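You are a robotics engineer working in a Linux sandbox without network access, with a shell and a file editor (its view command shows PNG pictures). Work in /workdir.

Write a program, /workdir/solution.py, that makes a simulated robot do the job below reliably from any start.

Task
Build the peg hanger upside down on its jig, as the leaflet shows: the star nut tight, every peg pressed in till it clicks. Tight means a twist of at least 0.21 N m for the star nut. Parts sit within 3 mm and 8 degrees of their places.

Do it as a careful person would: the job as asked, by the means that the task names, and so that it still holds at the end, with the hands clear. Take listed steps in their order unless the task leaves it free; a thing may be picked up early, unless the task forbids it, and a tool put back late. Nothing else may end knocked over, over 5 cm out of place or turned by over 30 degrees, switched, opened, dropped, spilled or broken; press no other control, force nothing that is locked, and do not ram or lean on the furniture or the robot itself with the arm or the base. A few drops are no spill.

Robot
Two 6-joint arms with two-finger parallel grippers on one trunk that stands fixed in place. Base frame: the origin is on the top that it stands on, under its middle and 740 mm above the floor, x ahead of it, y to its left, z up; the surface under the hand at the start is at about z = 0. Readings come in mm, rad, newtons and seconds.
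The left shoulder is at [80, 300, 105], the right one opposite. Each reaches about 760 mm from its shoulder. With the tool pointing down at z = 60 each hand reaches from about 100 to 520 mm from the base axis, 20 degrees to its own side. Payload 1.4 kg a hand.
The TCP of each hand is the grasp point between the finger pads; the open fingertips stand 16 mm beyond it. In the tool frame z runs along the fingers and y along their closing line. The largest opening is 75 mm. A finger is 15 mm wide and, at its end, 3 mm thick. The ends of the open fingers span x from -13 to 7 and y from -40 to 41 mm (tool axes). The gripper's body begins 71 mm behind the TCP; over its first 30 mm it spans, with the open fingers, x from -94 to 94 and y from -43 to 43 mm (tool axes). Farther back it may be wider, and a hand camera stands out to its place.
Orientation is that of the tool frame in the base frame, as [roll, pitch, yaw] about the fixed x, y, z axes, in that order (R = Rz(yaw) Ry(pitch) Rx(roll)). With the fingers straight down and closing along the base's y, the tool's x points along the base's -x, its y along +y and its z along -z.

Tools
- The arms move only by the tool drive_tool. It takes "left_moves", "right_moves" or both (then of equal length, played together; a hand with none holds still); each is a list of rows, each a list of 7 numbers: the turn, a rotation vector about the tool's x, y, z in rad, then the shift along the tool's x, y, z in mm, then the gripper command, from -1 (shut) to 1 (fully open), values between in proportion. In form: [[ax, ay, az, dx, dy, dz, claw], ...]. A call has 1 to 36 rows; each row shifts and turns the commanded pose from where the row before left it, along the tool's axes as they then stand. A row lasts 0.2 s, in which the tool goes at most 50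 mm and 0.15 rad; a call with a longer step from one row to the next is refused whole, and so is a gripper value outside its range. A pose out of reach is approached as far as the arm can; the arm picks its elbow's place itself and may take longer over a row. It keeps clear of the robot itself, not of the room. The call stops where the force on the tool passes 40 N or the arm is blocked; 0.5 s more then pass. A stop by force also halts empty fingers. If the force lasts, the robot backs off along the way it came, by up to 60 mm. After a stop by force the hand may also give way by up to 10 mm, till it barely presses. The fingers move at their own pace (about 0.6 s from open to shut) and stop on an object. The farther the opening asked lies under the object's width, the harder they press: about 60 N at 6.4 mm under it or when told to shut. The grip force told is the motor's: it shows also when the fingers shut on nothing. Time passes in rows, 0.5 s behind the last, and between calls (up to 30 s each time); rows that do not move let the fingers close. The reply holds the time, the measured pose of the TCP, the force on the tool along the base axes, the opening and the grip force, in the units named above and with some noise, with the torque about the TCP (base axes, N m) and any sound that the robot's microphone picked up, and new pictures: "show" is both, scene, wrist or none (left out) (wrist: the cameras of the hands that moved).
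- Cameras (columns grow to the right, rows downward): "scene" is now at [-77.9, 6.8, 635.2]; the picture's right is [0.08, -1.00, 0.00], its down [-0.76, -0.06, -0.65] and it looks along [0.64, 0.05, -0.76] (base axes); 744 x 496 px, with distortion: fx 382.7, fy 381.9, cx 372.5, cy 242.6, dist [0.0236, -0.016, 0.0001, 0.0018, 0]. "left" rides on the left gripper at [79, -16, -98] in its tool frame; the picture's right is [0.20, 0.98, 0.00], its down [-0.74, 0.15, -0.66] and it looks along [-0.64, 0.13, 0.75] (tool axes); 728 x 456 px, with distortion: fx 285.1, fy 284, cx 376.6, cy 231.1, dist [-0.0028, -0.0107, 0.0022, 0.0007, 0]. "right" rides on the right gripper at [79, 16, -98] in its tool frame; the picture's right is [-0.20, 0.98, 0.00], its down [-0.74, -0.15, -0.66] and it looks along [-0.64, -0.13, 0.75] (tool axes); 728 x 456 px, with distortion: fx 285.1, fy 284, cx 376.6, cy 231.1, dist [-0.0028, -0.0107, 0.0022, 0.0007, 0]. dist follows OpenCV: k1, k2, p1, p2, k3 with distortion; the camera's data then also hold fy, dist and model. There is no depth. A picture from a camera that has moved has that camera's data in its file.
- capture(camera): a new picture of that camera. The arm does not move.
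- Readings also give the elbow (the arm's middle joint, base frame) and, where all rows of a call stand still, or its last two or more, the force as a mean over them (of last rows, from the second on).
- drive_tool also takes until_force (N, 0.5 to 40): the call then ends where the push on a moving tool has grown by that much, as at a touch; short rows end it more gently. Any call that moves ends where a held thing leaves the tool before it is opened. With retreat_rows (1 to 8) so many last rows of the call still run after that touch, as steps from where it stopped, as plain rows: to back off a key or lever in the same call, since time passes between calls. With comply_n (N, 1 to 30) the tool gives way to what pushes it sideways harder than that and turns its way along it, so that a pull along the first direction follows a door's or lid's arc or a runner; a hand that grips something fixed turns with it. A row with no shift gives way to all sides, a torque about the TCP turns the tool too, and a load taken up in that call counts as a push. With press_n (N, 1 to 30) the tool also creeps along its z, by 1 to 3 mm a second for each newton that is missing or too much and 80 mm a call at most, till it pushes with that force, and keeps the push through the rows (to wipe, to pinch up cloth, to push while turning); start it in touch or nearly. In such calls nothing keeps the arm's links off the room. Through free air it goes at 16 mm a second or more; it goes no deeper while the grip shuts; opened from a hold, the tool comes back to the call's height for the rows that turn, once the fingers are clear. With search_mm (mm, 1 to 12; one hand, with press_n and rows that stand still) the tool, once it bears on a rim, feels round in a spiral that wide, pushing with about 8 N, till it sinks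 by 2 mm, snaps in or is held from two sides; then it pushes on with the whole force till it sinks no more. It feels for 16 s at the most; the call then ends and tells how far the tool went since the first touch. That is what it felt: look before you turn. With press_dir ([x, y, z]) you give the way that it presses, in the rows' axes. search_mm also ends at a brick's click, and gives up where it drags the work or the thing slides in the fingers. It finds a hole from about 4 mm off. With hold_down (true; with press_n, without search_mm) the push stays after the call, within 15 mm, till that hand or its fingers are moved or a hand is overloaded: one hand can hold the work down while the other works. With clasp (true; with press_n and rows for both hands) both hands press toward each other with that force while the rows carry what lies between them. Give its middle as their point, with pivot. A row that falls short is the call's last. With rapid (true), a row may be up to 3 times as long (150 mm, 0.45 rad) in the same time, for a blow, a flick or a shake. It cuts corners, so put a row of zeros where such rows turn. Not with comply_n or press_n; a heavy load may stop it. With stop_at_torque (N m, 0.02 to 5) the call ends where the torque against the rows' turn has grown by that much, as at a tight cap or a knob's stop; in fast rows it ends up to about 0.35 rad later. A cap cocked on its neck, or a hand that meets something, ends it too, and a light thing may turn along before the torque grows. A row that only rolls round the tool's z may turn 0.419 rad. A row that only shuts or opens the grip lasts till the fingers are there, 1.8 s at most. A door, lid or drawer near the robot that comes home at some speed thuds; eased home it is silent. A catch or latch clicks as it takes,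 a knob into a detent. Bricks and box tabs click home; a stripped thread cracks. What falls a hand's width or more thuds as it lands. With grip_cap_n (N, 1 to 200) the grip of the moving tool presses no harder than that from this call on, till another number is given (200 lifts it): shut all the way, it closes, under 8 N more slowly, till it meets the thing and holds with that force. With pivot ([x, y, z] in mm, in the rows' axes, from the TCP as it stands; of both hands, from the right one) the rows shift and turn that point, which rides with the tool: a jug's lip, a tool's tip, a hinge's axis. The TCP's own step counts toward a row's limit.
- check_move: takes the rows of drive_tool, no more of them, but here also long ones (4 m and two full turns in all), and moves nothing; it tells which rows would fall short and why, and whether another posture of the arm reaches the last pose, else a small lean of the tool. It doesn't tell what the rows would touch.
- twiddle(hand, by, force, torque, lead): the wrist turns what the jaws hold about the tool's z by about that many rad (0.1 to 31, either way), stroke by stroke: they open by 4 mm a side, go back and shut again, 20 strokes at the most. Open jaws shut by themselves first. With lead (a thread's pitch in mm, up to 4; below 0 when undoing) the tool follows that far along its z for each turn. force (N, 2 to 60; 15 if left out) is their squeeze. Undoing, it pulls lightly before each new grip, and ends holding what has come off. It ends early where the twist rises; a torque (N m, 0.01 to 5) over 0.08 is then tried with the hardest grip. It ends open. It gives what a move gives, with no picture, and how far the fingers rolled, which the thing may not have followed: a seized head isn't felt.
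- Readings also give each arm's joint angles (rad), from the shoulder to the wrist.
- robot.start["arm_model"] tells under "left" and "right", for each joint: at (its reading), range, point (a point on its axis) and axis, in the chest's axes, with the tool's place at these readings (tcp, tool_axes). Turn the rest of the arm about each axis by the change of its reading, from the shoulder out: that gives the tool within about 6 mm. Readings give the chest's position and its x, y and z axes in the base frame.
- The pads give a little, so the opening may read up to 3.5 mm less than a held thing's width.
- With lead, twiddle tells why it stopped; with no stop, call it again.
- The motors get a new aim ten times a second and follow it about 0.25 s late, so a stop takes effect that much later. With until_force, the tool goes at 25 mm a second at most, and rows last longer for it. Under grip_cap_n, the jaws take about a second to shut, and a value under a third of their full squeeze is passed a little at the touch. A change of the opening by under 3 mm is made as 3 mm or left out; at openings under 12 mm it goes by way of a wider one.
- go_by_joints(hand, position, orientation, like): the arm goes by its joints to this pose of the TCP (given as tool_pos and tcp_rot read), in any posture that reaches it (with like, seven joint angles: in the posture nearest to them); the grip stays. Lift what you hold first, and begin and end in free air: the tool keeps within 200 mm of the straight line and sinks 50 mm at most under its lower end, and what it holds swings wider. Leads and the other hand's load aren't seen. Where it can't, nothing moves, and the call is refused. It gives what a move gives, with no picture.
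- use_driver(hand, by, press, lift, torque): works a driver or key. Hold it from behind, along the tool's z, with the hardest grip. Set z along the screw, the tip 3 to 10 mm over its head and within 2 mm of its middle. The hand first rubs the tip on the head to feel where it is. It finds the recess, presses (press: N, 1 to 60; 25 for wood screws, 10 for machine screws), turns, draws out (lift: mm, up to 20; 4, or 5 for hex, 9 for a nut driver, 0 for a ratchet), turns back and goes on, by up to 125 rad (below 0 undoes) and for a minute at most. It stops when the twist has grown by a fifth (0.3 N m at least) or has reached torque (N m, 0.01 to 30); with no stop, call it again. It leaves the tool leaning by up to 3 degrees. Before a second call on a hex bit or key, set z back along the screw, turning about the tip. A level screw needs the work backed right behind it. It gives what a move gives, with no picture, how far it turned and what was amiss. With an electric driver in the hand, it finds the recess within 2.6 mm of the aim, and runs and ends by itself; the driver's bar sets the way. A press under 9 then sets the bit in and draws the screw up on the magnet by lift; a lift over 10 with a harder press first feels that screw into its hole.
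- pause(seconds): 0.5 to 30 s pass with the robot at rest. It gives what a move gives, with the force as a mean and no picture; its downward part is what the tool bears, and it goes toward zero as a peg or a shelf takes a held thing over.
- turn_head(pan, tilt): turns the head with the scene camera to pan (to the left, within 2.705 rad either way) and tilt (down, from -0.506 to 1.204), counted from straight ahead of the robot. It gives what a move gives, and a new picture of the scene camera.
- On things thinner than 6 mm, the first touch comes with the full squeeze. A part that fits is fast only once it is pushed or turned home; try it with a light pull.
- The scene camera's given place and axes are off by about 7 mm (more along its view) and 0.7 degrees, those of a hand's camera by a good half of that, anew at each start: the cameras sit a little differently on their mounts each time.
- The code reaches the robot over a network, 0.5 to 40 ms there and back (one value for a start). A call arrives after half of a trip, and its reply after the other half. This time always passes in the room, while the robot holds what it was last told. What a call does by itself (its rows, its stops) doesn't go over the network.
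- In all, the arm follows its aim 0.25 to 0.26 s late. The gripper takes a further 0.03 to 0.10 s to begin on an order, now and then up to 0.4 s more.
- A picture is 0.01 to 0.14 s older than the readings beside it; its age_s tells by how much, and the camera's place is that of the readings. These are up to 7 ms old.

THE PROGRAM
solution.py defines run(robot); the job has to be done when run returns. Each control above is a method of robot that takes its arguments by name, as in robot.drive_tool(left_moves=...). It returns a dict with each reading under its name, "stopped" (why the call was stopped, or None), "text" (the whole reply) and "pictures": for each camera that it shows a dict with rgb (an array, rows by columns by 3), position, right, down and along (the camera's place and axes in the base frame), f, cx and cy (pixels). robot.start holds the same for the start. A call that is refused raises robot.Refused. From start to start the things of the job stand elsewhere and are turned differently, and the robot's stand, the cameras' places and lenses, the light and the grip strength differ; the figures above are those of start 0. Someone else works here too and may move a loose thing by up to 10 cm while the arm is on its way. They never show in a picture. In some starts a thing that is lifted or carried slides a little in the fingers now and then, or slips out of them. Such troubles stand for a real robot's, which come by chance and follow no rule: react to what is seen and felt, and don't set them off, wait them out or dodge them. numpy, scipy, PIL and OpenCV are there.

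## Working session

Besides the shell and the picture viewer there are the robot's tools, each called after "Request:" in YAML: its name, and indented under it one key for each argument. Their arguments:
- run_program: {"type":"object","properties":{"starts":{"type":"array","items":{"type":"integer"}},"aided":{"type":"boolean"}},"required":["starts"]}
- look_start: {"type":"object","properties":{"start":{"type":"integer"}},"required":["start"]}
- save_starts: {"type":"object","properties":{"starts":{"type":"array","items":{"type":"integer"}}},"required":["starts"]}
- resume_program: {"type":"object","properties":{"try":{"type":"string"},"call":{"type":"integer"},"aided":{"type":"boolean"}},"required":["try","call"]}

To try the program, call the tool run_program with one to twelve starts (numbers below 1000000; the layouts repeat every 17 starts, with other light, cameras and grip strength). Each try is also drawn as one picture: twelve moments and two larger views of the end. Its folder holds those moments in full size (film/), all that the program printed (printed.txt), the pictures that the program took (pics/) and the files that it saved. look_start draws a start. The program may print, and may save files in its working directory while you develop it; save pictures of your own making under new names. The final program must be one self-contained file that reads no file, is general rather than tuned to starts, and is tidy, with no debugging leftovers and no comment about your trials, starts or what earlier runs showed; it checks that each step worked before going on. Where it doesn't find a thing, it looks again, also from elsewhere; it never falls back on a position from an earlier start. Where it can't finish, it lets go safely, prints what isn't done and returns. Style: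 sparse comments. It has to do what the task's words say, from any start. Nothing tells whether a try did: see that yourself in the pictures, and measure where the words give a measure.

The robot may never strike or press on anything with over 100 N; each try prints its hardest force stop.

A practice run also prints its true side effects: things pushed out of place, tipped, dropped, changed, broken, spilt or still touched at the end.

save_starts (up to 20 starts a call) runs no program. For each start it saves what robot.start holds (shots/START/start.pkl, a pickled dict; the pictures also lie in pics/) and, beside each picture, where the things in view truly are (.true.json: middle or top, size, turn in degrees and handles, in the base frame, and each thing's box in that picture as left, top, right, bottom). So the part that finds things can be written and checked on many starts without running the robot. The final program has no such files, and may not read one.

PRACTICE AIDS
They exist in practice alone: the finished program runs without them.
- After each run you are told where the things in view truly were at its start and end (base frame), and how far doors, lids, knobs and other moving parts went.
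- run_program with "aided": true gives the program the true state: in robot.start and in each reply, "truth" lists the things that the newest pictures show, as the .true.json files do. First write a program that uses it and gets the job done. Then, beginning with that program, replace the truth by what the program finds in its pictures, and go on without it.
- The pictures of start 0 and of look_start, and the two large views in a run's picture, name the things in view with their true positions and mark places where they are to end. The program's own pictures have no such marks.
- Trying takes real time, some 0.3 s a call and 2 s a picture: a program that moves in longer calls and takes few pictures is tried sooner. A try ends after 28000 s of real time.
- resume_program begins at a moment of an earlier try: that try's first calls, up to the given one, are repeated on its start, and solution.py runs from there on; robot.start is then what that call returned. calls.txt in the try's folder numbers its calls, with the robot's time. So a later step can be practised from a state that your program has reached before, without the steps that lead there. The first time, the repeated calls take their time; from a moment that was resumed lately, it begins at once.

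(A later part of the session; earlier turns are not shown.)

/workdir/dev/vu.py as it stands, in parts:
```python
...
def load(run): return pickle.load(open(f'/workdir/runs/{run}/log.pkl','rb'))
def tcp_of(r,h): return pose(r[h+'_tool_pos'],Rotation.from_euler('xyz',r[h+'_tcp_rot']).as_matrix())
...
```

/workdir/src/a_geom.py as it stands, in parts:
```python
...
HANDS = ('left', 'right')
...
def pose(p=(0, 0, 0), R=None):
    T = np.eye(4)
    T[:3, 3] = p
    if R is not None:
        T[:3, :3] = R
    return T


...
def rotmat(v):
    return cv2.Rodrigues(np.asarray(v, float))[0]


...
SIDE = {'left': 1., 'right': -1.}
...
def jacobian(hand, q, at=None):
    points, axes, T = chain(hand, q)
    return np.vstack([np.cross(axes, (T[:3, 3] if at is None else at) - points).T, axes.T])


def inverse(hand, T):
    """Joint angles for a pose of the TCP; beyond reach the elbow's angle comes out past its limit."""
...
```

```bash
cd /workdir && cat dev/models.py dev/D.json dev/vu.py dev/base0.py dev/kin.py
```

```text
D0=dict(bx1=135,bz=18,dr=40,dz=18,nz=33,nph=0,hubr=44,studz=139,hubc=.8,hubz=93,hubt=5,pinr=26,pina=3,pinh=12,pinc=1.2,pinct=1.8,studa=3.9,studc=1.2,studct=2.8,g0=32,g1=41,gi=8.5,go=11.5,gh=8,
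 jigz=88,jw=133,jc=108,jt=14,s0=67,s1=160,sw=14,sz=93,
 bx0=-12,bw=8,bh=14,bm=66,bo=125,bhole=3.4,bsock=3.2,bboss=7.5,bround=3,
 dt=5,dboss=12,dhole=4.4,
 nh=22,na=15.2,nb=1.3,nboss=7.5,nhole=3.3,nc=1,
 pt=5.5,pf=3,pfr=7.5,pb=2,p0=9,p1=8.2,p2=6.2,p3=2.7,f1=0.42,f2=0.75,pin0=4.5,pv=4, stem=3,
 stw=78,str=8,sth=3.5)
def hub_shape(D):
    s=Shape('teal')
    z=D['hubz']
    s.lathe([(D['hubr'],z-D['hubt']),(D['hubr'],z)],foot=.3)
    s.lathe([(D['studa'],z),(D['studa'],D['studz']-D['studc']),(D['studct'],D['studz'])],foot=.3)
    for k in range(4):
        T=upright(0,0,0,k*np.pi/2)
        s.lathe([(D['pina'],z),(D['pina'],z+D['pinh']-D['pinc']),(D['pinct'],z+D['pinh'])],(D['pinr'],0),T,foot=.5)
        s.prism(oblong(D['g0'],D['g1'],D['gi'],D['go']),z,z+D['gh'],T,foot=.5)
        s.prism(oblong(D['g0'],D['g1'],-D['go'],-D['gi']),z,z+D['gh'],T,foot=.5)
    return s.done()
def jig_shape(D):
    s=Shape('wood',3)
    w,c=D['jw'],D['jc']
    o=np.vstack([np.array([[w,-c],[w,c]])@rz(k*np.pi/2+np.pi/4)[:2,:2].T for k in range(4)])
    s.prism(o,D['jigz']-D['jt'],D['jigz'],foot=.3,weight=.5)
    for k in range(4):
        s.prism(oblong(D['s0'],D['s1'],-D['sw'],D['sw']),D['jigz'],D['sz'],upright(0,0,0,k*np.pi/2),foot=.3,weight=.5)
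    return s.done()
def bar_shape(D):
    s=Shape('white')
    s.prism(rounded(D['bx0'],D['bx1'],-D['bw'],D['bw'],D['bround'],3),0,D['bh'],foot=.5)
    s.hole(D['bhole'],D['bh'],weight=2)
    for x in (D['bm'],D['bo']):
        s.lathe([(D['bboss'],D['bh']),(D['bboss'],D['bz'])],(x,0),foot=.3)
        s.hole(D['bsock'],D['bz'],(x,0),weight=2)
    return s.done()
def disc_shape(D):
    s=Shape('teal')
    s.lathe([(D['dr'],0),(D['dr'],D['dt'])],foot=.5)
    s.lathe([(D['dboss'],D['dt']),(D['dboss'],D['dz'])],foot=.5)
    s.hole(D['dhole'],D['dz'],weight=2)
    return s.done()
def nut_shape(D):
    s=Shape('white',1.2)
    a=np.arange(72)*np.pi/36
    def star(d): return np.c_[np.cos(a),np.sin(a)]*(D['na']+D['nb']*np.cos(6*a)-d)[:,None]
    s.loft([at_level(star(0),0),at_level(star(0),D['nh']-D['nc']),at_level(star(D['nc']),D['nh'])],foot=.5)
    s.solid(np.vstack([at_level(ring(D['na']+D['nb']-0.6,6),z) for z in (0,D['nh']-.3)]))
    s.lathe([(D['nboss'],D['nh']),(D['nboss'],D['nz'])],foot=.3)
    s.hole(D['nhole'],D['nz'],weight=2)
    return s.done()
def peg_shape(D,colour,H):
    s=Shape(colour,1.2)
    D={**D,**{k[:-2]:v for k,v in D.items() if k.endswith('_'+colour[0])}}; H=D.get('H',H)
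    b=D['pb']; L=H-b
    side=[(D['p0'],b),(D['p1'],b+L*D['f1']),(D['p2'],b+L*D['f2']),(D['p3'],H)]
    T=pose((0,0,0),np.array([[0,0,1],[1,0,0],[0,1,0.]]))
    o=np.array(side+[(0,H-D['pv'])]+[(-y,z) for y,z in side[::-1]]+[(-D['pin0'],b),(-D.get('pin1',2),b+L*D.get('f3',.3)),(D.get('pin1',2),b+L*D.get('f3',.3)),(D['pin0'],b)])
    s.prism(o,-D['pt'],D['pt'],T,solid=np.array(side[:3]+[(D['p3'],H-D['pv'])]+[(-y,z) for y,z in [(D['p3'],H-D['pv'])]+side[2::-1]]))
    s.lathe([(D['pfr'],0),(D['pfr'],D['pf'])],foot=.5)
    s.lathe([(D['stem']-.8,-10),(D['stem'],-9.2),(D['stem'],0)],top=0)
    return s.done()
def stand_shape(D):
    s=Shape('wood',3)
    s.prism(rounded(-D['stw'],D['stw'],-D['stw'],D['stw'],D['str'],3),0,15,foot=.3,weight=.5)
    return s.done()
def all_shapes(D):
    return dict(hub=hub_shape(D),jig=jig_shape(D),bar=bar_shape(D),disc=disc_shape(D),nut=nut_shape(D),
      yellow=peg_shape(D,'yellow',65),red=peg_shape(D,'red',49),green=peg_shape(D,'green',57),stand=stand_shape(D))
{"bx1": 135.54107840371216, "bz": 17.587447694514037, "dr": 40.11452354982179, "dz": 17.781234019911395, "nz": 32.94167145411928, "nph": 0.0, "hubr": 43.75, "studz": 139.3, "hubc": -0.002637759915332976, "hubz": 93.0, "hubt": 4.6, "pinr": 27.0, "pina": 2.8, "pinh": 12.1, "pinc": 1.0, "pinct": 2.0, "studa": 3.7, "studc": 1.2, "studct": 2.7, "g0": 31.85, "g1": 41.05, "gi": 9.35, "go": 12.0, "gh": 8.3, "jigz": 88.2, "jw": 130.4, "jc": 102.3, "jt": 14.0, "s0": 65.25, "s1": 159.9, "sw": 13.65, "sz": 92.85, "bx0": -11.180989719393635, "bw": 8.01111791781967, "bh": 13.354163784446499, "bm": 63.37687851315265, "bo": 123.70962731295971, "bhole": 3.515823849348978, "bsock": 2.9539354685863026, "bboss": 7.883742434229804, "bround": 4.443663429461827, "dt": 4.609836325542564, "dboss": 12.995707557899866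, "dhole": 4.4306789510113065, "nh": 20.33268061180154, "na": 16.96807262434189, "nb": 0.9798702859899135, "nboss": 9.070263364785758, "nhole": 4.220319351797008, "nc": 1.0, "pt": 6.561864885670856, "pf": 5.293723026866535, "pfr": 7.298553355672172, "pb": 4.1187500170968185, "p0": 8.848264740235328, "p1": 8.1, "p2": 5.993455124790523, "p3": 2.40376163159604, "f1": 0.42, "f2": 0.7054826207458984, "pin0": 5.3754012363599335, "pv": 2.6886643490513857, "stem": 3.0, "stw": 77.89483683735823, "str": 4.804117079245629, "sth": 3.5, "pin1": 1.705768579407398, "f3": 0.3, "H_y": 65.35091444384801, "p1_y": 7.665185914303778, "p2_y": 6.483625313350971, "p3_y": 2.4604649706444968, "f1_y": 0.4882566030681781, "f2_y": 0.681214329740298, "pv_y": 2.7221957540407002, "f3_y": 0.48047335795544044, "H_r": 48.6313778585847, "p1_r": 7.0674684864205775, "p2_r": 5.966201236716486, "p3_r": 2.356499402050485, "f1_r": 0.5189727549499642, "f2_r": 0.6865596023125637, "pv_r": 2.6457756027796444, "f3_r": 0.5235475066321436, "H_g": 57.25712159848156, "p1_g": 7.75405322228589, "p2_g": 6.327320873719025, "p3_g": 2.3486776551798316, "f1_g": 0.44072001351072826, "f2_g": 0.6951456219614282, "pv_g": 2.633466383893001, "f3_g": 0.48401218645696853}import pickle,time,json,sys
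for f in ('src/a_geom.py','src/b_shapes.py','src/c_vision.py','dev/models.py'): exec(open('/workdir/'+f).read())
np.set_printoptions(suppress=True, linewidth=170, precision=2)
def load(run): return pickle.load(open(f'/workdir/runs/{run}/log.pkl','rb'))
def tcp_of(r,h): return pose(r[h+'_tool_pos'],Rotation.from_euler('xyz',r[h+'_tcp_rot']).as_matrix())
def draw(view,bodies,sc=3,box=None,rot=True,blockers=()):
    im=cv2.resize((255*(view.rgb/255)**.75).astype(np.uint8)[...,::-1],None,fx=sc,fy=sc,interpolation=cv2.INTER_CUBIC)
    pts=[]
    for b in bodies:
        idx=visible_edges(view,b,list(bodies)+list(blockers))[0]
        uv=view.pixels(apply(b.in_camera(view),b.shape.points[idx])); pts.append(uv)
        for u,v in (uv+.5)*sc-.5: cv2.circle(im,(int(u*16),int(v*16)),14,(255,0,255),-1,cv2.LINE_AA,4)
    if box is not None:
        p=np.vstack([pts[i] for i in box])
        if len(p):
            lo=np.maximum(p.min(0)-15,0)*sc; hi=(p.max(0)+15)*sc
            im=im[int(lo[1]):int(hi[1]),int(lo[0]):int(hi[0])]
    return im[::-1,::-1].copy() if rot else im
def mont(ims,out,cols,W=None):
    if W: ims=[cv2.resize(i,None,fx=min(W/i.shape[1],W*.75/i.shape[0]),fy=min(W/i.shape[1],W*.75/i.shape[0]),interpolation=cv2.INTER_AREA) for i in ims]
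    H=max(i.shape[0] for i in ims); W=max(i.shape[1] for i in ims)
    ims=[cv2.copyMakeBorder(i,0,H-i.shape[0],0,W-i.shape[1],0) for i in ims]
    while len(ims)%cols: ims.append(np.zeros_like(ims[0]))
    cv2.imwrite(out,np.vstack([np.hstack(ims[i:i+cols]) for i in range(0,len(ims),cols)]))
def finger_mask(view,r,h):
    C=inv(view.T)@tcp_of(r,h); g=r[h+'_finger_gap']/2; m=np.zeros(view.hidden.shape,np.uint8)
    for s in (1,-1):
        c=np.array([[8,-1,9],[8,5,9],[-6,-1,9],[-6,5,9],[9,26,-60],[9,26,-78],[9,0,-78],[-75,2,-60],[-75,26,-60]],float)
        c[:,1]=s*(c[:,1]+g)
        cv2.fillConvexPoly(m,cv2.convexHull(view.pixels(apply(C,c)).astype(np.int32)),1)
    view.hidden=cv2.dilate(m,np.ones((13,13),np.uint8))>0
def cam_cov(view,lat=8,ang=3*DEG):
    return np.diag([lat]*3+[ang]*3)**2.
import pickle, json, time
import cv2

def pose_of(r, h):
    return np.array(r[h+'_tool_pos'], float), Rot.from_euler('xyz', r[h+'_tcp_rot']).as_matrix()

def rotvec(R): return Rot.from_matrix(R).as_rotvec()

class Bot:
    def __init__(s, robot):
        s.r = robot; s.last = robot.start; s.log = []
        s.cmd = {h: pose_of(robot.start, h) for h in ('left', 'right')}
        s.claw = {'left': 1., 'right': 1.}
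    def call(s, name, **kw):
        r = getattr(s.r, name)(**kw)
        if 'left_tool_pos' in r: s.last = r
        s.log.append((name, kw, {k: v for k, v in r.items()}))
        return r
    def play(s, h, poses, **kw):
        p0, R0 = s.cmd[h]; rows = []
        for p, R in poses:
            rows.append([*map(float, rotvec(R0.T@R)), *map(float, R0.T@(p-p0)), s.claw[h]]); p0, R0 = p, R
        for i in range(0, len(rows), 36):
            r = s.call('drive_tool', **{h+'_moves': rows[i:i+36]}, **kw)
        s.cmd[h] = (p, R)
        pm, Rm = pose_of(r, h)
        qc = ik(h, p, R); qm = ik(h, pm, Rm)
        print(len(s.log), h, 't', r['t'], 'cmd', p.round(1), 'err', (pm-p).round(1), 'dq', ((qm-qc)*1000).round(0), 'F', r[h+'_force'], r['stopped'], 'reach' if 'out of reach' in r['text'] else '')
        if r['stopped'] or 'out of reach' in r['text']: s.cmd[h] = (pm, Rm)
        return r
    def line(s, h, p, R=None, step=30, rs=0.1, still=0, **kw):
        p0, R0 = s.cmd[h]; p = np.array(p, float); R = R0 if R is None else R
        rv = rotvec(R0.T @ R)
        n = int(max(1, np.ceil(np.linalg.norm(p-p0)/step), np.ceil(np.linalg.norm(rv)/rs)))
        poses = [(p0+(p-p0)*i/n, R0@Rot.from_rotvec(rv*i/n).as_matrix()) for i in range(1, n+1)]
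        m = min(margin(ik(h, *x)) for x in poses)
        if m < 0.01: print('UNREACHABLE', h, p, m); return
        return s.play(h, poses+[poses[-1]]*still, **kw)
    def rad(s, h, p, lean, dyaw=0):
        d = np.array(p)-BASE[h]
        return down(np.arctan2(d[1], d[0])+np.radians(dyaw), np.radians(lean))
    def go(s, h, p, lean, dyaw=0, **kw):
        return s.line(h, p, s.rad(h, p, lean, dyaw), **kw)
    def save(s):
        pickle.dump((s.r.start, s.log), open('log.pkl', 'wb'))
import numpy as np
from scipy.spatial.transform import Rotation as Rot

BASE = {'left': np.array([60., 300, 0]), 'right': np.array([60., -300, 0])}
SIDE = {'left': 1., 'right': -1.}
FLIP = np.diag([-1., 1, -1])
LO = np.array([-2.55, -1.5359, -1.5359, -3.1067, -1.5359, -2.0595])
HI = np.array([2.55, 2.0595, 1.4835, -0.0349, 1.5359, 2.0595])

def rx(a):
    c, s = np.cos(a), np.sin(a); return np.array([[1, 0, 0], [0, c, -s], [0, s, c]])
def ry(a):
    c, s = np.cos(a), np.sin(a); return np.array([[c, 0, s], [0, 1, 0], [-s, 0, c]])
def rz(a):
    c, s = np.cos(a), np.sin(a); return np.array([[c, -s, 0], [s, c, 0], [0, 0, 1]])

def joints_of(r, h):
    q, s = r[h+'_joint angles'], SIDE[h]
    return np.array([-s*q[0], q[1], q[3]-np.pi/2, q[4]-np.pi/2, s*(q[5]-np.pi/2), s*q[6]])

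def fk(h, q):
    R = rz(q[0]); p = BASE[h] + R @ [20, 0, 105]
    R = R @ ry(q[1]); p = p + R @ [0, 0, 264]
    R = R @ ry(q[2]); p = p + R @ [245, 0, 60]
    R = R @ ry(q[3]); p = p + R @ [0, 0, -74]
    R = R @ rx(q[4]) @ rz(q[5])
    return p + R @ [-44, 0, -166.3], R @ FLIP

def ik(h, p, R):
    w = p - R @ [44, 0, 166.3] - BASE[h]
    a = np.arctan2(w[1], w[0])
    M = rz(-a) @ R @ FLIP
    q5 = np.arcsin(np.clip(-M[1, 2], -1, 1))
    phi = np.arctan2(M[0, 2], M[2, 2])
    q6 = np.arctan2(M[1, 0], M[1, 1])
    x = np.hypot(w[0], w[1]) - 20 + 74*np.sin(phi); z = w[2] - 105 + 74*np.cos(phi)
    l1, l2 = 264., np.hypot(245, 60)
    d2 = x*x + z*z
    c = (d2 - l1*l1 - l2*l2) / (2*l1*l2)
    if abs(c) > 1: return None
    e = np.arccos(c)
    q2 = np.arctan2(x, z) - np.arctan2(l2*np.sin(e), l1 + l2*c)
    q3 = e - np.arctan2(245, 60)
    return np.array([a, q2, q3, phi-q2-q3, q5, q6])

def margin(q):
    if q is None: return -1.
    return min(np.min(q-LO), np.min(HI-q), q[2]+np.arctan2(245, 60)-0.25)

def down(yaw=0.0, lean=0.0):
    return rz(yaw) @ ry(-lean) @ FLIP

def jac(h, q):
    R = rz(q[0]); ax = [R[:, 2]]; pt = [BASE[h]]
    p = BASE[h] + R @ [20, 0, 105]
    for i, d in ((1, [0, 0, 264]), (2, [245, 0, 60]), (3, [0, 0, -74])):
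        ax.append(R[:, 1]); pt.append(p); R = R @ ry(q[i]); p = p + R @ d
    ax.append(R[:, 0]); pt.append(p); R = R @ rx(q[4])
    ax.append(R[:, 2]); pt.append(p); R = R @ rz(q[5])
    p = p + R @ [-44, 0, -166.3]
    ax = np.array(ax)
    return np.vstack([np.cross(ax, p-np.array(pt)).T, ax.T])
```

View /workdir/start0/pics/000_scene.png

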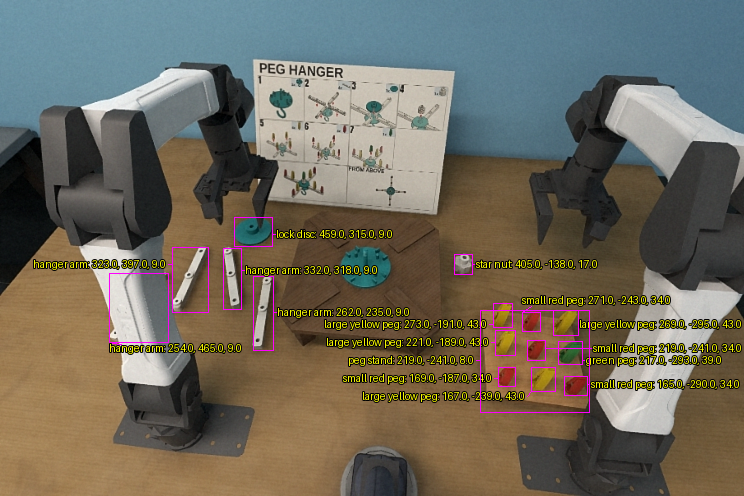

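```bash
cd /workdir && ls runs/005_start0 runs/005_start0/pics | head -120; cat solution.py | sed -n 95,200p; cat dev/mont.py dev/crop.py dev/util.py; cat shots/0/pics/*scene*.true.json | head -c 3500; ls shots/0 shots/0/pics
```

```text
runs/005_start0:
calls.txt
film
film.png
log.pkl
pics
printed.txt
solution.py

runs/005_start0/pics:
000_left.json
000_left.png
000_right.json
000_right.png
000_scene.json
000_scene.png
003_left.json
003_left.png
003_right.json
003_right.png
005_left.json
005_left.png
005_right.json
005_right.png
006_left.json
006_left.png
006_right.json
006_right.png
007_left.json
007_left.png
007_right.json
007_right.png
008_left.json
008_left.png
008_right.json
008_right.png
010_left.json
010_left.png
010_right.json
010_right.png
011_left.json
011_left.png
011_right.json
011_right.png
014_left.json
014_left.png
015_left.json
015_left.png
016_left.json
016_left.png
017_left.json
017_left.png
019_left.json
019_left.png
020_left.json
020_left.png
021_left.json
021_left.png
023_left.json
023_left.png
024_left.json
024_left.png
025_left.json
025_left.png
027_left.json
027_left.png
028_left.json
028_left.png
029_left.json
029_left.png
030_left.json
030_left.png
032_left.json
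032_left.png
033_left.json
033_left.png
036_left.json
036_left.png
037_left.json
037_left.png
038_left.json
038_left.png
040_left.json
040_left.png
041_left.json
041_left.png
043_left.json
043_left.png
044_left.json
044_left.png
046_left.json
046_left.png
047_left.json
047_left.png
049_left.json
049_left.png
050_left.json
050_left.png
054_right.json
054_right.png
055_right.json
055_right.png
057_right.json
057_right.png
058_right.json
058_right.png
059_right.json
059_right.png
061_right.json
061_right.png
062_right.json
062_right.png
065_right.json
065_right.png
066_right.json
066_right.png
067_right.json
067_right.png
069_right.json
069_right.png
        rv = rotvec(R0.T @ R)
        n = int(max(1, np.ceil(np.linalg.norm(p-p0)/step), np.ceil(np.linalg.norm(rv)/rs)))
        poses = [(p0+(p-p0)*i/n, R0@Rot.from_rotvec(rv*i/n).as_matrix()) for i in range(1, n+1)]
        m = min(margin(ik(h, *x)) for x in poses)
        if m < 0.01: print('UNREACHABLE', h, p, m); return
        return s.play(h, poses+[poses[-1]]*still, **kw)
    def rad(s, h, p, lean, dyaw=0):
        d = np.array(p)-BASE[h]
        return down(np.arctan2(d[1], d[0])+np.radians(dyaw), np.radians(lean))
    def go(s, h, p, lean, dyaw=0, **kw):
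        return s.line(h, p, s.rad(h, p, lean, dyaw), **kw)
    def save(s):
        pickle.dump((s.r.start, s.log), open('log.pkl', 'wb'))

def look(b, h, tgt, heading, lean, dist, ang=22, via=None):
    # tgt seen `ang` degrees off the tool z, `dist` from the camera
    d = np.array(tgt)-BASE[h]
    R = down(np.arctan2(d[1], d[0])+np.radians(heading), np.radians(lean))
    cam = np.array([79, -16*SIDE[h], -98])
    a = np.radians(ang)
    p = np.array(tgt) - R@(cam + dist*np.array([-np.sin(a), 0.1*SIDE[h], np.cos(a)]))
    if margin(ik(h, p, R)) < 0.03: print('skip', heading, lean, dist, p); return
    print('tip z', (p+R@[0,0,16])[2].round(), 'cam z', (p+R@cam)[2].round())
    b.line(h, p, R, show='wrist', still=1, rs=0.14)

def run(robot):
    b = Bot(robot); W=dict(show='wrist', still=1)
    try:
        t0=time.time()
        b.go('left', [390, 296, 230], 35)
        b.go('right', [390, -296, 230], 35)
        for g in (1,0.5,0,-0.4,-0.7,-1,1):
            b.call('drive_tool', left_moves=[[0,0,0,0,0,0,g]]*3, right_moves=[[0,0,0,0,0,0,g]]*3, show='wrist')
        b.go('left', [330, 80, 220], 25)
        hub=[320,50,100]
        for hd,ln,ds in [(0,25,200),(0,14,175),(0,35,200),(35,20,185),(70,20,185),(100,15,190),(70,30,220),(35,25,220),(0,28,230),(-35,20,185),(-70,20,185),(-100,15,190),(-70,30,220),(-35,25,220),(0,25,200),(0,14,175)]:
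            look(b,'left',hub,hd,ln,ds)
        for t in ([410,140,100],[410,-40,100],[230,-40,100],[230,140,100]):
            look(b,'left',t,0,28,190)
        b.go('left', [280, 300, 200], 25)
        for t,hd,ln,ds in [([332,318,10],0,0,220),([332,318,10],0,0,150),([332,318,10],50,5,150),([332,318,10],100,10,150),([332,318,10],-70,10,150),([323,397,10],0,5,150),([323,397,10],-80,5,150),([323,397,10],80,5,150),([459,315,10],0,10,150),([459,315,10],0,30,150),([459,315,10],-60,10,150)]:
            look(b,'left',t,hd,ln,ds)
        b.go('left', [300, 400, 200], 25)
        b.go('right', [320, 0, 220], 30)
        for hd,ln,ds in [(0,25,200),(0,18,175),(35,22,185),(70,25,185),(35,30,220),(-35,22,185),(-70,25,185),(-35,30,220),(0,25,200)]:
            look(b,'right',hub,hd,ln,ds)
        b.go('right', [380, -200, 180], 25)
        for t,hd,ln,ds in [([405,-138,20],0,5,200),([405,-138,20],-50,5,150),([405,-138,20],-80,25,150),([405,-138,20],-90,0,150),([405,-138,20],-50,5,220)]:
            look(b,'right',t,hd,ln,ds)
        b.go('right', [300, -240, 160], 15)
        for t,hd,ln,ds in [([219,-241,40],0,0,210),([219,-241,40],0,15,210),([219,-241,40],50,10,210),([219,-241,40],-50,10,210),([219,-241,40],-100,10,210),([269,-295,40],-90,20,190),([269,-295,40],0,20,190),([273,-191,40],-30,20,190),([273,-191,40],60,20,190)]:
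            look(b,'right',t,hd,ln,ds)
        b.go('right', [300, -240, 200], 25)
        b.line('left', [380,120,250], down(-0.3,0.7))
        b.line('right', [330,-130,230], down(1.2,1.1), show='both', still=1)
        b.line('left', [380,120,250], down(0.6,0.7))
        b.call('capture', camera='right')
        b.line('left', [380,120,250], down(-1.4,0.7))
        b.call('capture', camera='right')
        print('real', time.time()-t0)
    finally:
        b.save()
import sys,cv2,numpy as np
# mont.py out cols scale [rot] files...
out,cols,sc=sys.argv[1],int(sys.argv[2]),float(sys.argv[3]); fs=sys.argv[4:]
rot = fs[0]=='rot'
if rot: fs=fs[1:]
ims=[]
for f in fs:
    im=cv2.imread(f)
    if rot: im=im[::-1,::-1].copy()
    im=cv2.resize(im,None,fx=sc,fy=sc,interpolation=cv2.INTER_CUBIC if sc>1 else cv2.INTER_AREA)
    cv2.putText(im,f.split('/')[-1][:-4],(4,16),0,0.55,(0,255,255),1); ims.append(im)
H=max(i.shape[0] for i in ims); W=max(i.shape[1] for i in ims)
ims=[cv2.copyMakeBorder(i,0,H-i.shape[0],0,W-i.shape[1],0) for i in ims]
while len(ims)%cols: ims.append(np.zeros_like(ims[0]))
cv2.imwrite(out,np.vstack([np.hstack(ims[i:i+cols]) for i in range(0,len(ims),cols)]))
import sys,cv2,numpy as np
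# crop.py out cols scale  file:x,y,w,h ...   (coords in the 180-rotated picture for hand cameras)
out,cols,sc=sys.argv[1],int(sys.argv[2]),float(sys.argv[3]); ims=[]
for a in sys.argv[4:]:
    f,b=a.split(':'); x,y,w,h=map(int,b.split(','))
    im=cv2.imread(f)
    if 'left' in f or 'right' in f: im=im[::-1,::-1]
    im=cv2.resize(im[y:y+h,x:x+w],None,fx=sc,fy=sc,interpolation=cv2.INTER_CUBIC)
    im=(255*(im/255.)**0.75).astype(np.uint8); ims.append(im)
H=max(i.shape[0] for i in ims); W=max(i.shape[1] for i in ims)
ims=[cv2.copyMakeBorder(i,0,H-i.shape[0],0,W-i.shape[1],0) for i in ims]
while len(ims)%cols: ims.append(np.zeros_like(ims[0]))
cv2.imwrite(out,np.vstack([np.hstack(ims[i:i+cols]) for i in range(0,len(ims),cols)]))
import sys; sys.path.insert(0,'/workdir/dev')
import pickle, cv2, numpy as np
from kin import *
np.set_printoptions(suppress=True, linewidth=170, precision=3)
def pose_of(r, h): return np.array(r[h+'_tool_pos'], float), Rot.from_euler('xyz', r[h+'_tcp_rot']).as_matrix()
def load(run):
    st, log = pickle.load(open(f'/workdir/runs/{run}/log.pkl','rb'))
    return st, log
def ray(P,u,v,rot=True):
    H,W=P['rgb'].shape[:2]
    if rot: u,v=W-1-u,H-1-v
    K=np.array([[P['f'],0,P['cx']],[0,P['fy'],P['cy']],[0,0,1]])
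    x=cv2.undistortPoints(np.array([[[u,v]]],float),K,np.array(P['dist'],float))[0,0]
    d=np.array(P['right'])*x[0]+np.array(P['down'])*x[1]+P['along']
    return np.array(P['position']),d/np.linalg.norm(d)
def tri(rays):
    A=sum(np.eye(3)-np.outer(d,d) for o,d in rays); b=sum((np.eye(3)-np.outer(d,d))@o for o,d in rays)
    return np.linalg.solve(A,b)
{"time_s": 0.0, "things": [{"name": "hanger arm", "centre": [262.0, 235.0, 9.0], "size": [146.0, 16.0, 18.0], "yaw": 8.0, "tilt": 0, "foot_top_z": [0.0, 18.0], "box": [253, 276, 273, 350]}, {"name": "hanger arm", "centre": [332.0, 318.0, 9.0], "size": [146.0, 16.0, 18.0], "yaw": 25.0, "tilt": 0, "foot_top_z": [0.0, 18.0], "box": [223, 248, 241, 309]}, {"name": "hanger arm", "centre": [323.0, 397.0, 9.0], "size": [146.0, 16.0, 18.0], "yaw": -178.0, "tilt": 0, "foot_top_z": [0.0, 18.0], "box": [172, 247, 208, 312]}, {"name": "hanger arm", "centre": [254.0, 465.0, 9.0], "size": [146.0, 16.0, 18.0], "yaw": -10.0, "tilt": 0, "foot_top_z": [0.0, 18.0], "box": [109, 273, 168, 342]}, {"name": "lock disc", "centre": [459.0, 315.0, 9.0], "size": [80.0, 80.0, 18.0], "yaw": -89.0, "tilt": 0, "foot_top_z": [0.0, 18.0], "box": [234, 217, 272, 246]}, {"name": "large yellow peg", "centre": [167.0, -239.0, 43.0], "size": [15.0, 18.0, 75.0], "yaw": -92.0, "tilt": 0, "foot_top_z": [5.0, 80.0], "box": [531, 367, 555, 391]}, {"name": "small red peg", "centre": [169.0, -187.0, 34.0], "size": [15.0, 18.0, 59.0], "yaw": -92.0, "tilt": 0, "foot_top_z": [5.0, 64.0], "box": [498, 367, 515, 386]}, {"name": "large yellow peg", "centre": [221.0, -189.0, 43.0], "size": [15.0, 18.0, 75.0], "yaw": -92.0, "tilt": 0, "foot_top_z": [5.0, 80.0], "box": [495, 330, 515, 355]}, {"name": "small red peg", "centre": [165.0, -290.0, 34.0], "size": [15.0, 18.0, 59.0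], "yaw": -92.0, "tilt": 0, "foot_top_z": [5.0, 64.0], "box": [564, 376, 587, 395]}, {"name": "large yellow peg", "centre": [273.0, -191.0, 43.0], "size": [15.0, 18.0, 75.0], "yaw": -92.0, "tilt": 0, "foot_top_z": [5.0, 80.0], "box": [493, 303, 512, 327]}, {"name": "small red peg", "centre": [219.0, -241.0, 34.0], "size": [15.0, 18.0, 59.0], "yaw": -92.0, "tilt": 0, "foot_top_z": [5.0, 64.0], "box": [527, 340, 545, 360]}, {"name": "large yellow peg", "centre": [269.0, -295.0, 43.0], "size": [15.0, 18.0, 75.0], "yaw": -92.0, "tilt": 0, "foot_top_z": [5.0, 80.0], "box": [553, 310, 578, 335]}, {"name": "small red peg", "centre": [271.0, -243.0, 34.0], "size": [15.0, 18.0, 59.0], "yaw": -92.0, "tilt": 0, "foot_top_z": [5.0, 64.0], "box": [522, 312, 540, 331]}, {"name": "star nut", "centre": [405.0, -138.0, 17.0], "size": [33.0, 33.0, 33.0], "yaw": -66.0, "tilt": 0, "foot_top_z": [0.0, 33.0], "box": [454, 254, 472, 274]}, {"name": "green peg", "centre": [217.0, -293.0, 39.0], "size": [15.0, 18.0, 67.0], "yaw": -92.0, "tilt": 0, "foot_top_z": [5.0, 72.0], "box": [558, 341, 582, 364]}, {"name": "peg stand", "centre": [219.0, -241.0, 8.0], "size": [156.0, 156.0, 15.0], "yaw": -92.0, "tilt": 0, "foot_top_z": [0.0, 15.0], "box": [480, 310, 589, 412]}]}shots/0:
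pics
start.pkl

shots/0/pics:
000_left.json
000_left.png
000_left.true.json
000_right.json
000_right.png
000_right.true.json
000_scene.json
000_scene.png
000_scene.true.json
```

```bash
cd /workdir && python dev/mont.py /tmp/m1.png 2 1 rot runs/005_start0/pics/015_left.png runs/005_start0/pics/038_left.png runs/005_start0/pics/066_right.png runs/005_start0/pics/069_right.png; ls runs/005_start0/pics | grep png | tail -22; python dev/mont.py /tmp/m2.png 3 0.8 shots/{2,3,5,9,15,16}/pics/000_scene.png; cat runs/005_start0/printed.txt | tail -30 | cut -c1-200
```

```text
058_right.png
059_right.png
061_right.png
062_right.png
065_right.png
066_right.png
067_right.png
069_right.png
070_right.png
073_right.png
074_right.png
075_right.png
076_right.png
078_right.png
079_right.png
080_right.png
082_right.png
083_right.png
087_right.png
087_scene.png
088_right.png
090_right.png
51 right t 98.9 cmd [ 406.1 -141.3   66.9] err [-0.4 -1.  -0.8] dq [-4.  0.  2.  0.  4.  3.] F [2.3, 1.1, 0.1] None 
tip z 45.0 cam z 159.0
52 right t 100.4 cmd [ 413.8 -159.1   61.1] err [-0.7 -0.8  1.3] dq [-0. -5.  2.  3. -3. -4.] F [-2.4, -0.9, -1.0] None 
tip z 109.0 cam z 216.0
53 right t 102.4 cmd [ 396.1 -127.2  125.3] err [-0.2 -2.2  0.6] dq [-6. -3.  3.  3.  3. -4.] F [2.8, 2.7, 2.3] None 
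54 right t 104.3 cmd [ 300. -240.  160.] err [0.3 0.2 0. ] dq [ 1.  3. -3.  1. -2. -6.] F [4.0, 3.6, 4.0] None 
tip z 121.0 cam z 235.0
55 right t 105.7 cmd [ 217.6 -236.2  136.7] err [ 1.7 -0.4  0.6] dq [-3.  6. -7.  1. -2.  5.] F [2.4, -0.2, 0.7] None 
tip z 118.0 cam z 208.0
56 right t 106.8 cmd [ 194.1 -244.9  133.5] err [0.  0.6 0.9] dq [-0.  4. -6.  4.  5.  4.] F [1.3, -0.6, 0.2] None 
tip z 120.0 cam z 218.0
57 right t 109.0 cmd [ 208.8 -254.8  135.3] err [-1.4 -1.3 -0.4] dq [-1. -9.  6.  1. -3.  0.] F [-0.3, -0.5, -1.5] None 
tip z 120.0 cam z 218.0
58 right t 112.3 cmd [ 207.2 -228.5  135.3] err [-0.5 -0.7  0.4] dq [-6. -1. -1.  2.  4.  9.] F [-1.7, -1.8, -1.6] None 
tip z 120.0 cam z 218.0
59 right t 114.7 cmd [ 221.  -223.9  135.3] err [-1.4 -0.8 -0.1] dq [-1. -1.  1.  5. -1.  5.] F [0.1, -1.1, 3.1] None 
tip z 101.0 cam z 181.0
60 right t 116.0 cmd [ 271.5 -275.6  116.1] err [-3.  -0.   0.1] dq [-1. -5.  3.  8.  4.  3.] F [-1.2, 0.7, -1.3] None 
tip z 101.0 cam z 181.0
61 right t 119.2 cmd [ 249.6 -292.5  116.1] err [-0.5 -0.8  0.9] dq [-1. -2. -3.  4. -4. -0.] F [0.8, 1.0, 0.7] None 
tip z 101.0 cam z 181.0
62 right t 120.7 cmd [ 253.8 -187.   116.1] err [-2.5 -1.9 -0.7] dq [-3. -8.  8.  4.  4.  7.] F [-0.3, -1.9, -0.9] None 
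tip z 101.0 cam z 181.0
63 right t 123.8 cmd [ 269.  -210.2  116.1] err [-0.8 -2.  -0.5] dq [-5. -7.  8. -1. -2.  6.] F [-1.0, -0.2, -1.3] None 
64 right t 127.0 cmd [ 300. -240.  200.] err [-0.6  0.7 -0.3] dq [-0. -2.  2. -0.  7.  7.] F [-1.4, 0.2, -2.1] None 
65 left t 129.5 cmd [380. 120. 250.] err [-1.9  1.9 -1.9] dq [ 1. -9. 15. -3.  2.  5.] F [-4.7, 3.2, -6.1] None 
66 right t 132.7 cmd [ 330. -130.  230.] err [-1.8 -1.9 -0.3] dq [-1. -5. -2. 16. -8.  4.] F [2.4, 0.1, 3.2] None 
UNREACHABLE left [380. 120. 250.] -0.08697140904182217
68 left t 135.6 cmd [380. 120. 250.] err [-1.   0.1 -0.4] dq [ -3. -10.  14. -10.   6.   2.] F [-8.6, -0.2, -7.9] None 
real 117.00192642211914
```

View /tmp/m1.png

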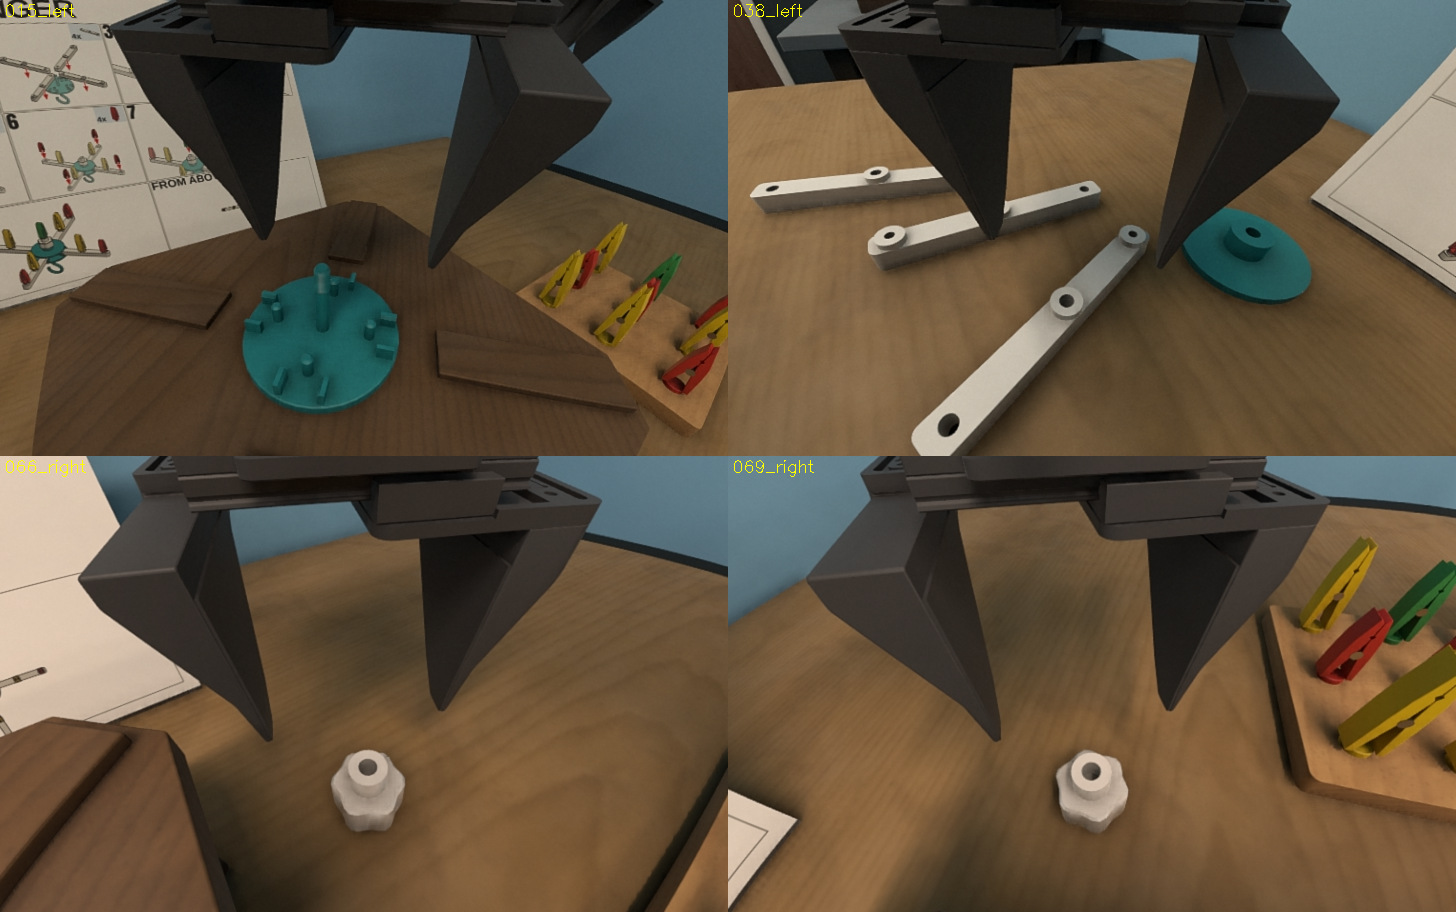

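View /tmp/m2.png

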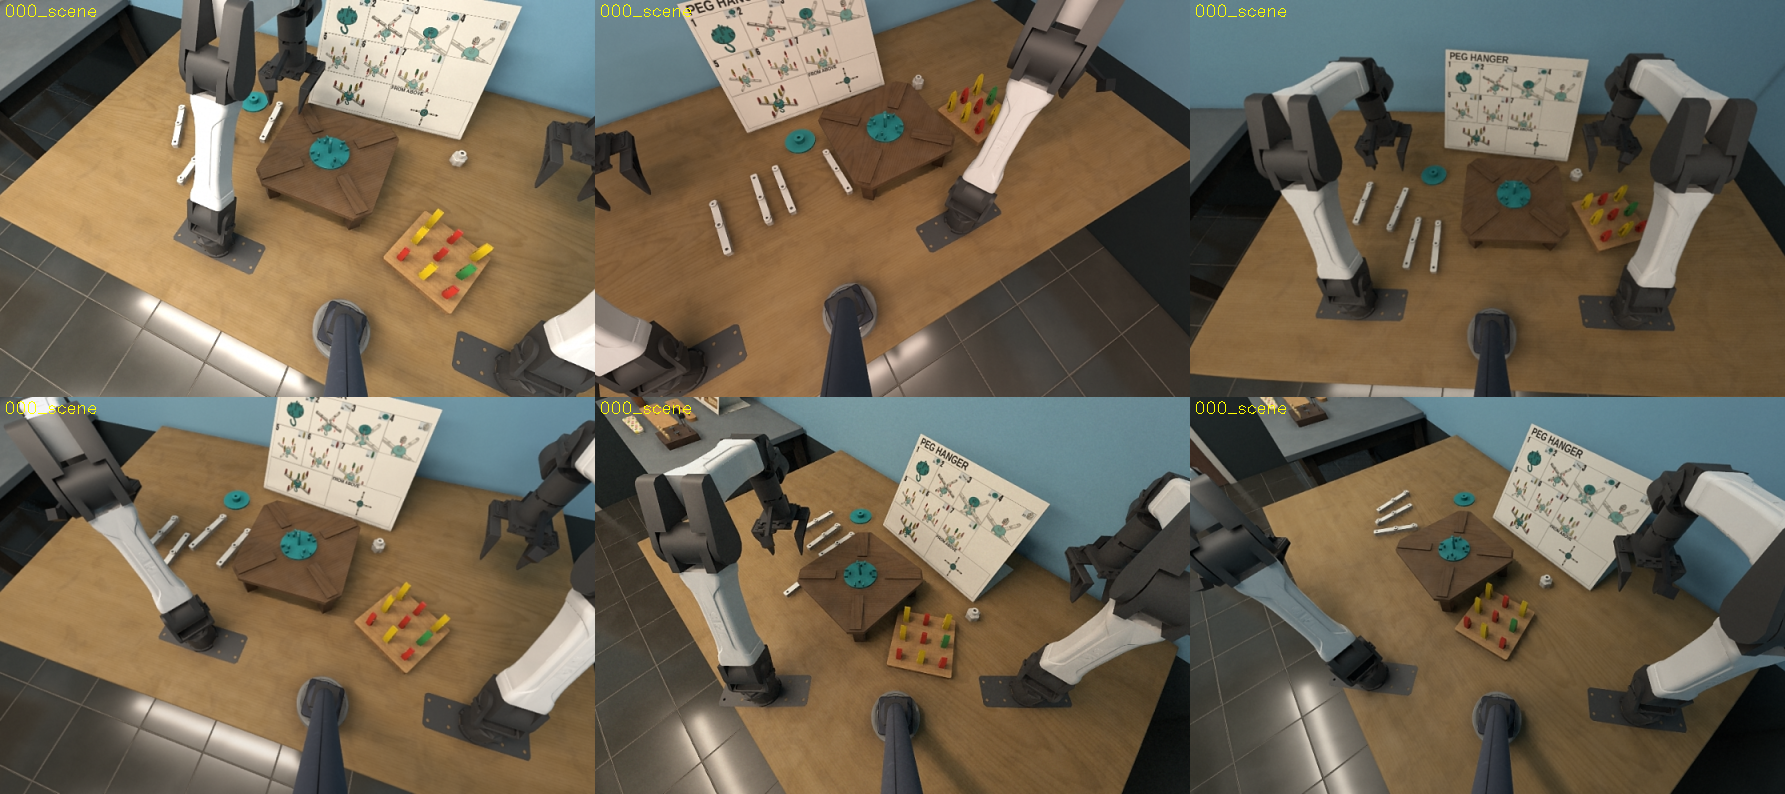

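```bash
cd /workdir && ls /tmp/*.pkl /tmp/*.py; cp /tmp/jigviews.pkl /tmp/tableviews.pkl dev/ 2>/dev/null; cat > /tmp/k1.py <<'EOF'
exec(open('/workdir/dev/vu.py').read())
st,log=load('005_start0')
def joints_of(r,h):
    q,s=r[h+'_joint angles'],SIDE[h]
    return np.array([-s*q[0], q[1], q[3]-np.pi/2, q[4]-np.pi/2, s*(q[5]-np.pi/2), s*q[6]])
print(log[20][2]['text'])
print({k:v for k,v in log[20][2].items() if k not in('text','pictures')})
cmd={h:tcp_of(st,h) for h in HANDS}
rows=[]
for i,(n,kw,r) in enumerate(log):
    if n!='drive_tool': continue
    for h in HANDS:
        if h+'_moves' in kw:
            q0=inverse(h,cmd[h]); qs=[q0]
            for row in kw[h+'_moves']:
                cmd[h]=cmd[h]@pose(row[3:6],rotmat(row[:3])); qs.append(inverse(h,cmd[h]))
            q=inverse(h,tcp_of(r,h)); qc=qs[-1]
            J=jacobian(h,q); J[:3]/=1000
            tau=J.T@np.r_[r[h+'_force'],r[h+'_moment']]
            qs=np.array(qs); d=qs[-2]-qs[-4] if len(qs)>3 else qs[-1]-qs[0]
            rows.append((h,qc-q,tau,d,q))
for h in HANDS:
    R=[x for x in rows if x[0]==h][8:]
    e=np.array([x[1] for x in R]); t=np.array([x[2] for x in R]); d=np.array([x[3] for x in R])
    for j in range(6):
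        A=np.c_[e[:,j],np.ones(len(e))]; c=np.linalg.lstsq(A,t[:,j],rcond=None)[0]
        m=np.abs(d[:,j])>0.01
        print(h,j,'K,b',c,'res',np.std(t[:,j]-A@c).round(3),'tau sd',np.std(t[:,j]).round(3),' lag+',(1000*e[m&(d[:,j]>0),j]).mean().round(1),(1000*e[m&(d[:,j]>0),j]).std().round(1),'lag-',(1000*e[m&(d[:,j]<0),j]).mean().round(1),(1000*e[m&(d[:,j]<0),j]).std().round(1))
EOF
python /tmp/k1.py
```

```text
/tmp/dry.py
/tmp/jigviews.pkl
/tmp/t.py
/tmp/tableviews.pkl
t: 33.3
left_tool_pos: [293.8, 70.3, 180.9]
left_tcp_rot: [-3.14, 0.436, 2.376]
left_force: [0.3, 1.2, -0.6]
left_moment: [0.02, -0.01, -0.08]
left_finger_gap: 74.8
left_grasp_force: 0.1
left_joint angles: [0.777, -0.007, 0.0, 1.625, 1.087, 1.573, 0.009]
left_elbow: [72.9, 286.9, 368.9]
right_tool_pos: [389.8, -296.8, 230.1]
right_tcp_rot: [3.138, 0.608, -3.133]
right_force: [-0.2, -0.2, -0.5]
right_moment: [0.0, 0.03, 0.01]
right_finger_gap: 74.8
right_grasp_force: 0.0
right_joint angles: [0.009, -0.108, 0.0, 1.574, 1.068, 1.566, 0.0]
right_elbow: [51.0, -299.9, 367.1]
left joints allow a turn about the tool's z of: [2.094, -2.094]
chest position: [-0.1, 0.0, 105.0]
chest axes: [[1.0, 0.0, 0.0], [0.0, 1.0, 0.0], [0.0, 0.0, 1.0]]
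head pan, tilt: [0.082, 0.869]
{'stopped': None, 't': 33.3, 'left_tool_pos': [293.8, 70.3, 180.9], 'left_tcp_rot': [-3.14, 0.436, 2.376], 'left_force': [0.3, 1.2, -0.6], 'left_moment': [0.02, -0.01, -0.08], 'left_finger_gap': 74.8, 'left_grasp_force': 0.1, 'left_joint angles': [0.777, -0.007, 0.0, 1.625, 1.087, 1.573, 0.009], 'left_elbow': [72.9, 286.9, 368.9], 'right_tool_pos': [389.8, -296.8, 230.1], 'right_tcp_rot': [3.138, 0.608, -3.133], 'right_force': [-0.2, -0.2, -0.5], 'right_moment': [0.0, 0.03, 0.01], 'right_finger_gap': 74.8, 'right_grasp_force': 0.0, 'right_joint angles': [0.009, -0.108, 0.0, 1.574, 1.068, 1.566, 0.0], 'right_elbow': [51.0, -299.9, 367.1], "left joints allow a turn about the tool's z of": [2.094, -2.094], 'chest position': [-0.1, 0.0, 105.0], 'chest axes': [[1.0, 0.0, 0.0], [0.0, 1.0, 0.0], [0.0, 0.0, 1.0]], 'head pan, tilt': [0.082, 0.869]}
left 0 K,b [-52.09  -0.03] res 0.325 tau sd 0.353  lag+ 2.3 2.3 lag- -1.0 1.2
left 1 K,b [48.94  0.05] res 0.478 tau sd 0.575  lag+ 8.2 3.7 lag- -3.4 2.9
left 2 K,b [-100.87   -0.25] res 0.944 tau sd 1.229  lag+ 1.2 2.5 lag- -12.8 4.6
left 3 K,b [57.28 -0.04] res 0.782 tau sd 0.845  lag+ 8.3 4.2 lag- -0.5 2.5
left 4 K,b [-6.74 -0.04] res 0.125 tau sd 0.127  lag+ 2.5 2.5 lag- -4.3 2.3
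left 5 K,b [-6.42  0.02] res 0.109 tau sd 0.112  lag+ 2.9 2.3 lag- -4.5 2.9
right 0 K,b [-39.18   0.1 ] res 0.253 tau sd 0.273  lag+ 3.2 1.5 lag- -0.1 2.3
right 1 K,b [30.37  0.  ] res 0.505 tau sd 0.533  lag+ 6.9 3.2 lag- -3.4 2.5
right 2 K,b [-101.29   -0.17] res 1.147 tau sd 1.309  lag+ 1.2 3.9 lag- -7.0 5.8
right 3 K,b [63.2   0.16] res 0.859 tau sd 0.92  lag+ 0.9 4.5 lag- -4.8 5.0
right 4 K,b [2.73 0.03] res 0.165 tau sd 0.165  lag+ 4.0 1.7 lag- -4.0 1.6
right 5 K,b [-10.97  -0.02] res 0.106 tau sd 0.117  lag+ 1.9 4.3 lag- -4.9 2.0
```

```bash
cd /workdir && cat > /tmp/k2.py <<'EOF'
exec(open('/workdir/dev/vu.py').read())
from scipy.optimize import least_squares
st,log=load('005_start0')
V=pickle.load(open('/workdir/dev/jigviews.pkl','rb')); TV=pickle.load(open('/workdir/dev/tableviews.pkl','rb'))
print(type(V),len(V),V[0]); print(len(TV),TV[0])
EOF
python /tmp/k2.py; cat dev/bundle.py
```

```text
<class 'list'> 20 (10, 'left', array([[  0.56,   0.36,   0.75, 197.85],
       [  0.82,  -0.15,  -0.55, 129.49],
       [ -0.08,   0.92,  -0.38, 229.78],
       [  0.  ,   0.  ,   0.  ,   1.  ]]))
24 (27, 'left', array([[ -0.24,   0.7 ,   0.67, 244.87],
       [  0.97,   0.19,   0.15, 290.36],
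       [ -0.02,   0.69,  -0.72, 202.1 ],
       [  0.  ,   0.  ,   0.  ,   1.  ]]))
exec(open('/workdir/dev/vu.py').read())
def bundle(D,keys,builders,items,its=8,reaches=(6,5,4,3,3,3,3,3,3,3,3,3),covf=cam_cov,free=None,verbose=True):
    # items: list of (view, [(name,T or key into free,held)], T0) ; free: dict key->[T,slack]
    free=free or {}; fk=list(free); T00={k:free[k][0].copy() for k in fk}
    for it in range(its):
        S={n:f(D) for n,f in builders.items()}
        dP={n:{} for n in S}
        for k in keys:
            for n,f in builders.items():
                for eps in (1e-4,-1e-4):
                    s2=f({**D,k:D[k]+eps})
                    if len(s2.points)==len(S[n].points): break
                d=(s2.points-S[n].points)/eps
                if np.abs(d).max()>1e-6: dP[n][k]=d
        nk=len(keys); nf=6*len(fk); N=nk+nf+6*len(items); H=np.zeros((N,N)); g=np.zeros(N); stats={}
        reach=reaches[it]; sig=max(.6,reach*.3)
        for vi,(v,objs,T0) in enumerate(items):
            B=[Body(S[n],free[T][0] if isinstance(T,str) else T,held=held) for n,T,held in objs]
            s=slice(nk+nf+6*vi,nk+nf+6*vi+6)
            Pi=np.linalg.inv(covf(v)); H[s,s]+=Pi; g[s]-=Pi@offset(T0,v.T)
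            for b,(n,T,held) in zip(B,objs):
                c=edge_candidates(v,b,B,reach)
                if c is None: continue
                res,w,own,cam=edge_pull(v,b,c,sig)
                J=np.zeros((len(w),N))
                if not held: J[:,s]=cam
                if isinstance(T,str): k=nk+6*fk.index(T); J[:,k:k+6]=own
                for k,d in dP[n].items(): J[:,keys.index(k)]=np.sum(own[:,:3]*d[c['idx']],1)
                stats.setdefault(n,[]).append((w.mean(),np.sqrt(np.sum(w*res**2)/w.sum())))
                w=w*c['weight']; H+=J.T@(J*w[:,None]); g+=J.T@(w*res)
        for i,k in enumerate(fk):
            s=slice(nk+6*i,nk+6*i+6); Pi=np.diag(np.array(free[k][1])**-2.); H[s,s]+=Pi; g[s]-=Pi@offset(T00[k],free[k][0])
        for i,k in enumerate(keys): H[i,i]+=(1/.03**2 if k[:2] in('f1','f2','f3') else 1/1.**2)
        x=np.linalg.solve(H,g)
        for i,k in enumerate(keys): D[k]+=x[i]
        for i,k in enumerate(fk): free[k][0]=nudged(free[k][0],x[nk+6*i:nk+6*i+6])
        for vi,(v,_,_) in enumerate(items): v.T=nudged(v.T,x[nk+nf+6*vi:nk+nf+6*vi+6])
    print({n:np.mean(s,0).round(2).tolist() for n,s in stats.items()})
    print({k:round(float(D[k]),2) for k in keys})
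    return {n:f(D) for n,f in builders.items()}
def getD():
    try: return {**D0,**json.load(open('/workdir/dev/D.json'))}
    except FileNotFoundError: return dict(D0)
def putD(D): json.dump({k:float(v) for k,v in D.items()},open('/workdir/dev/D.json','w'))
def hand_of(kw): return 'left' if 'left_moves' in kw else 'right'
```

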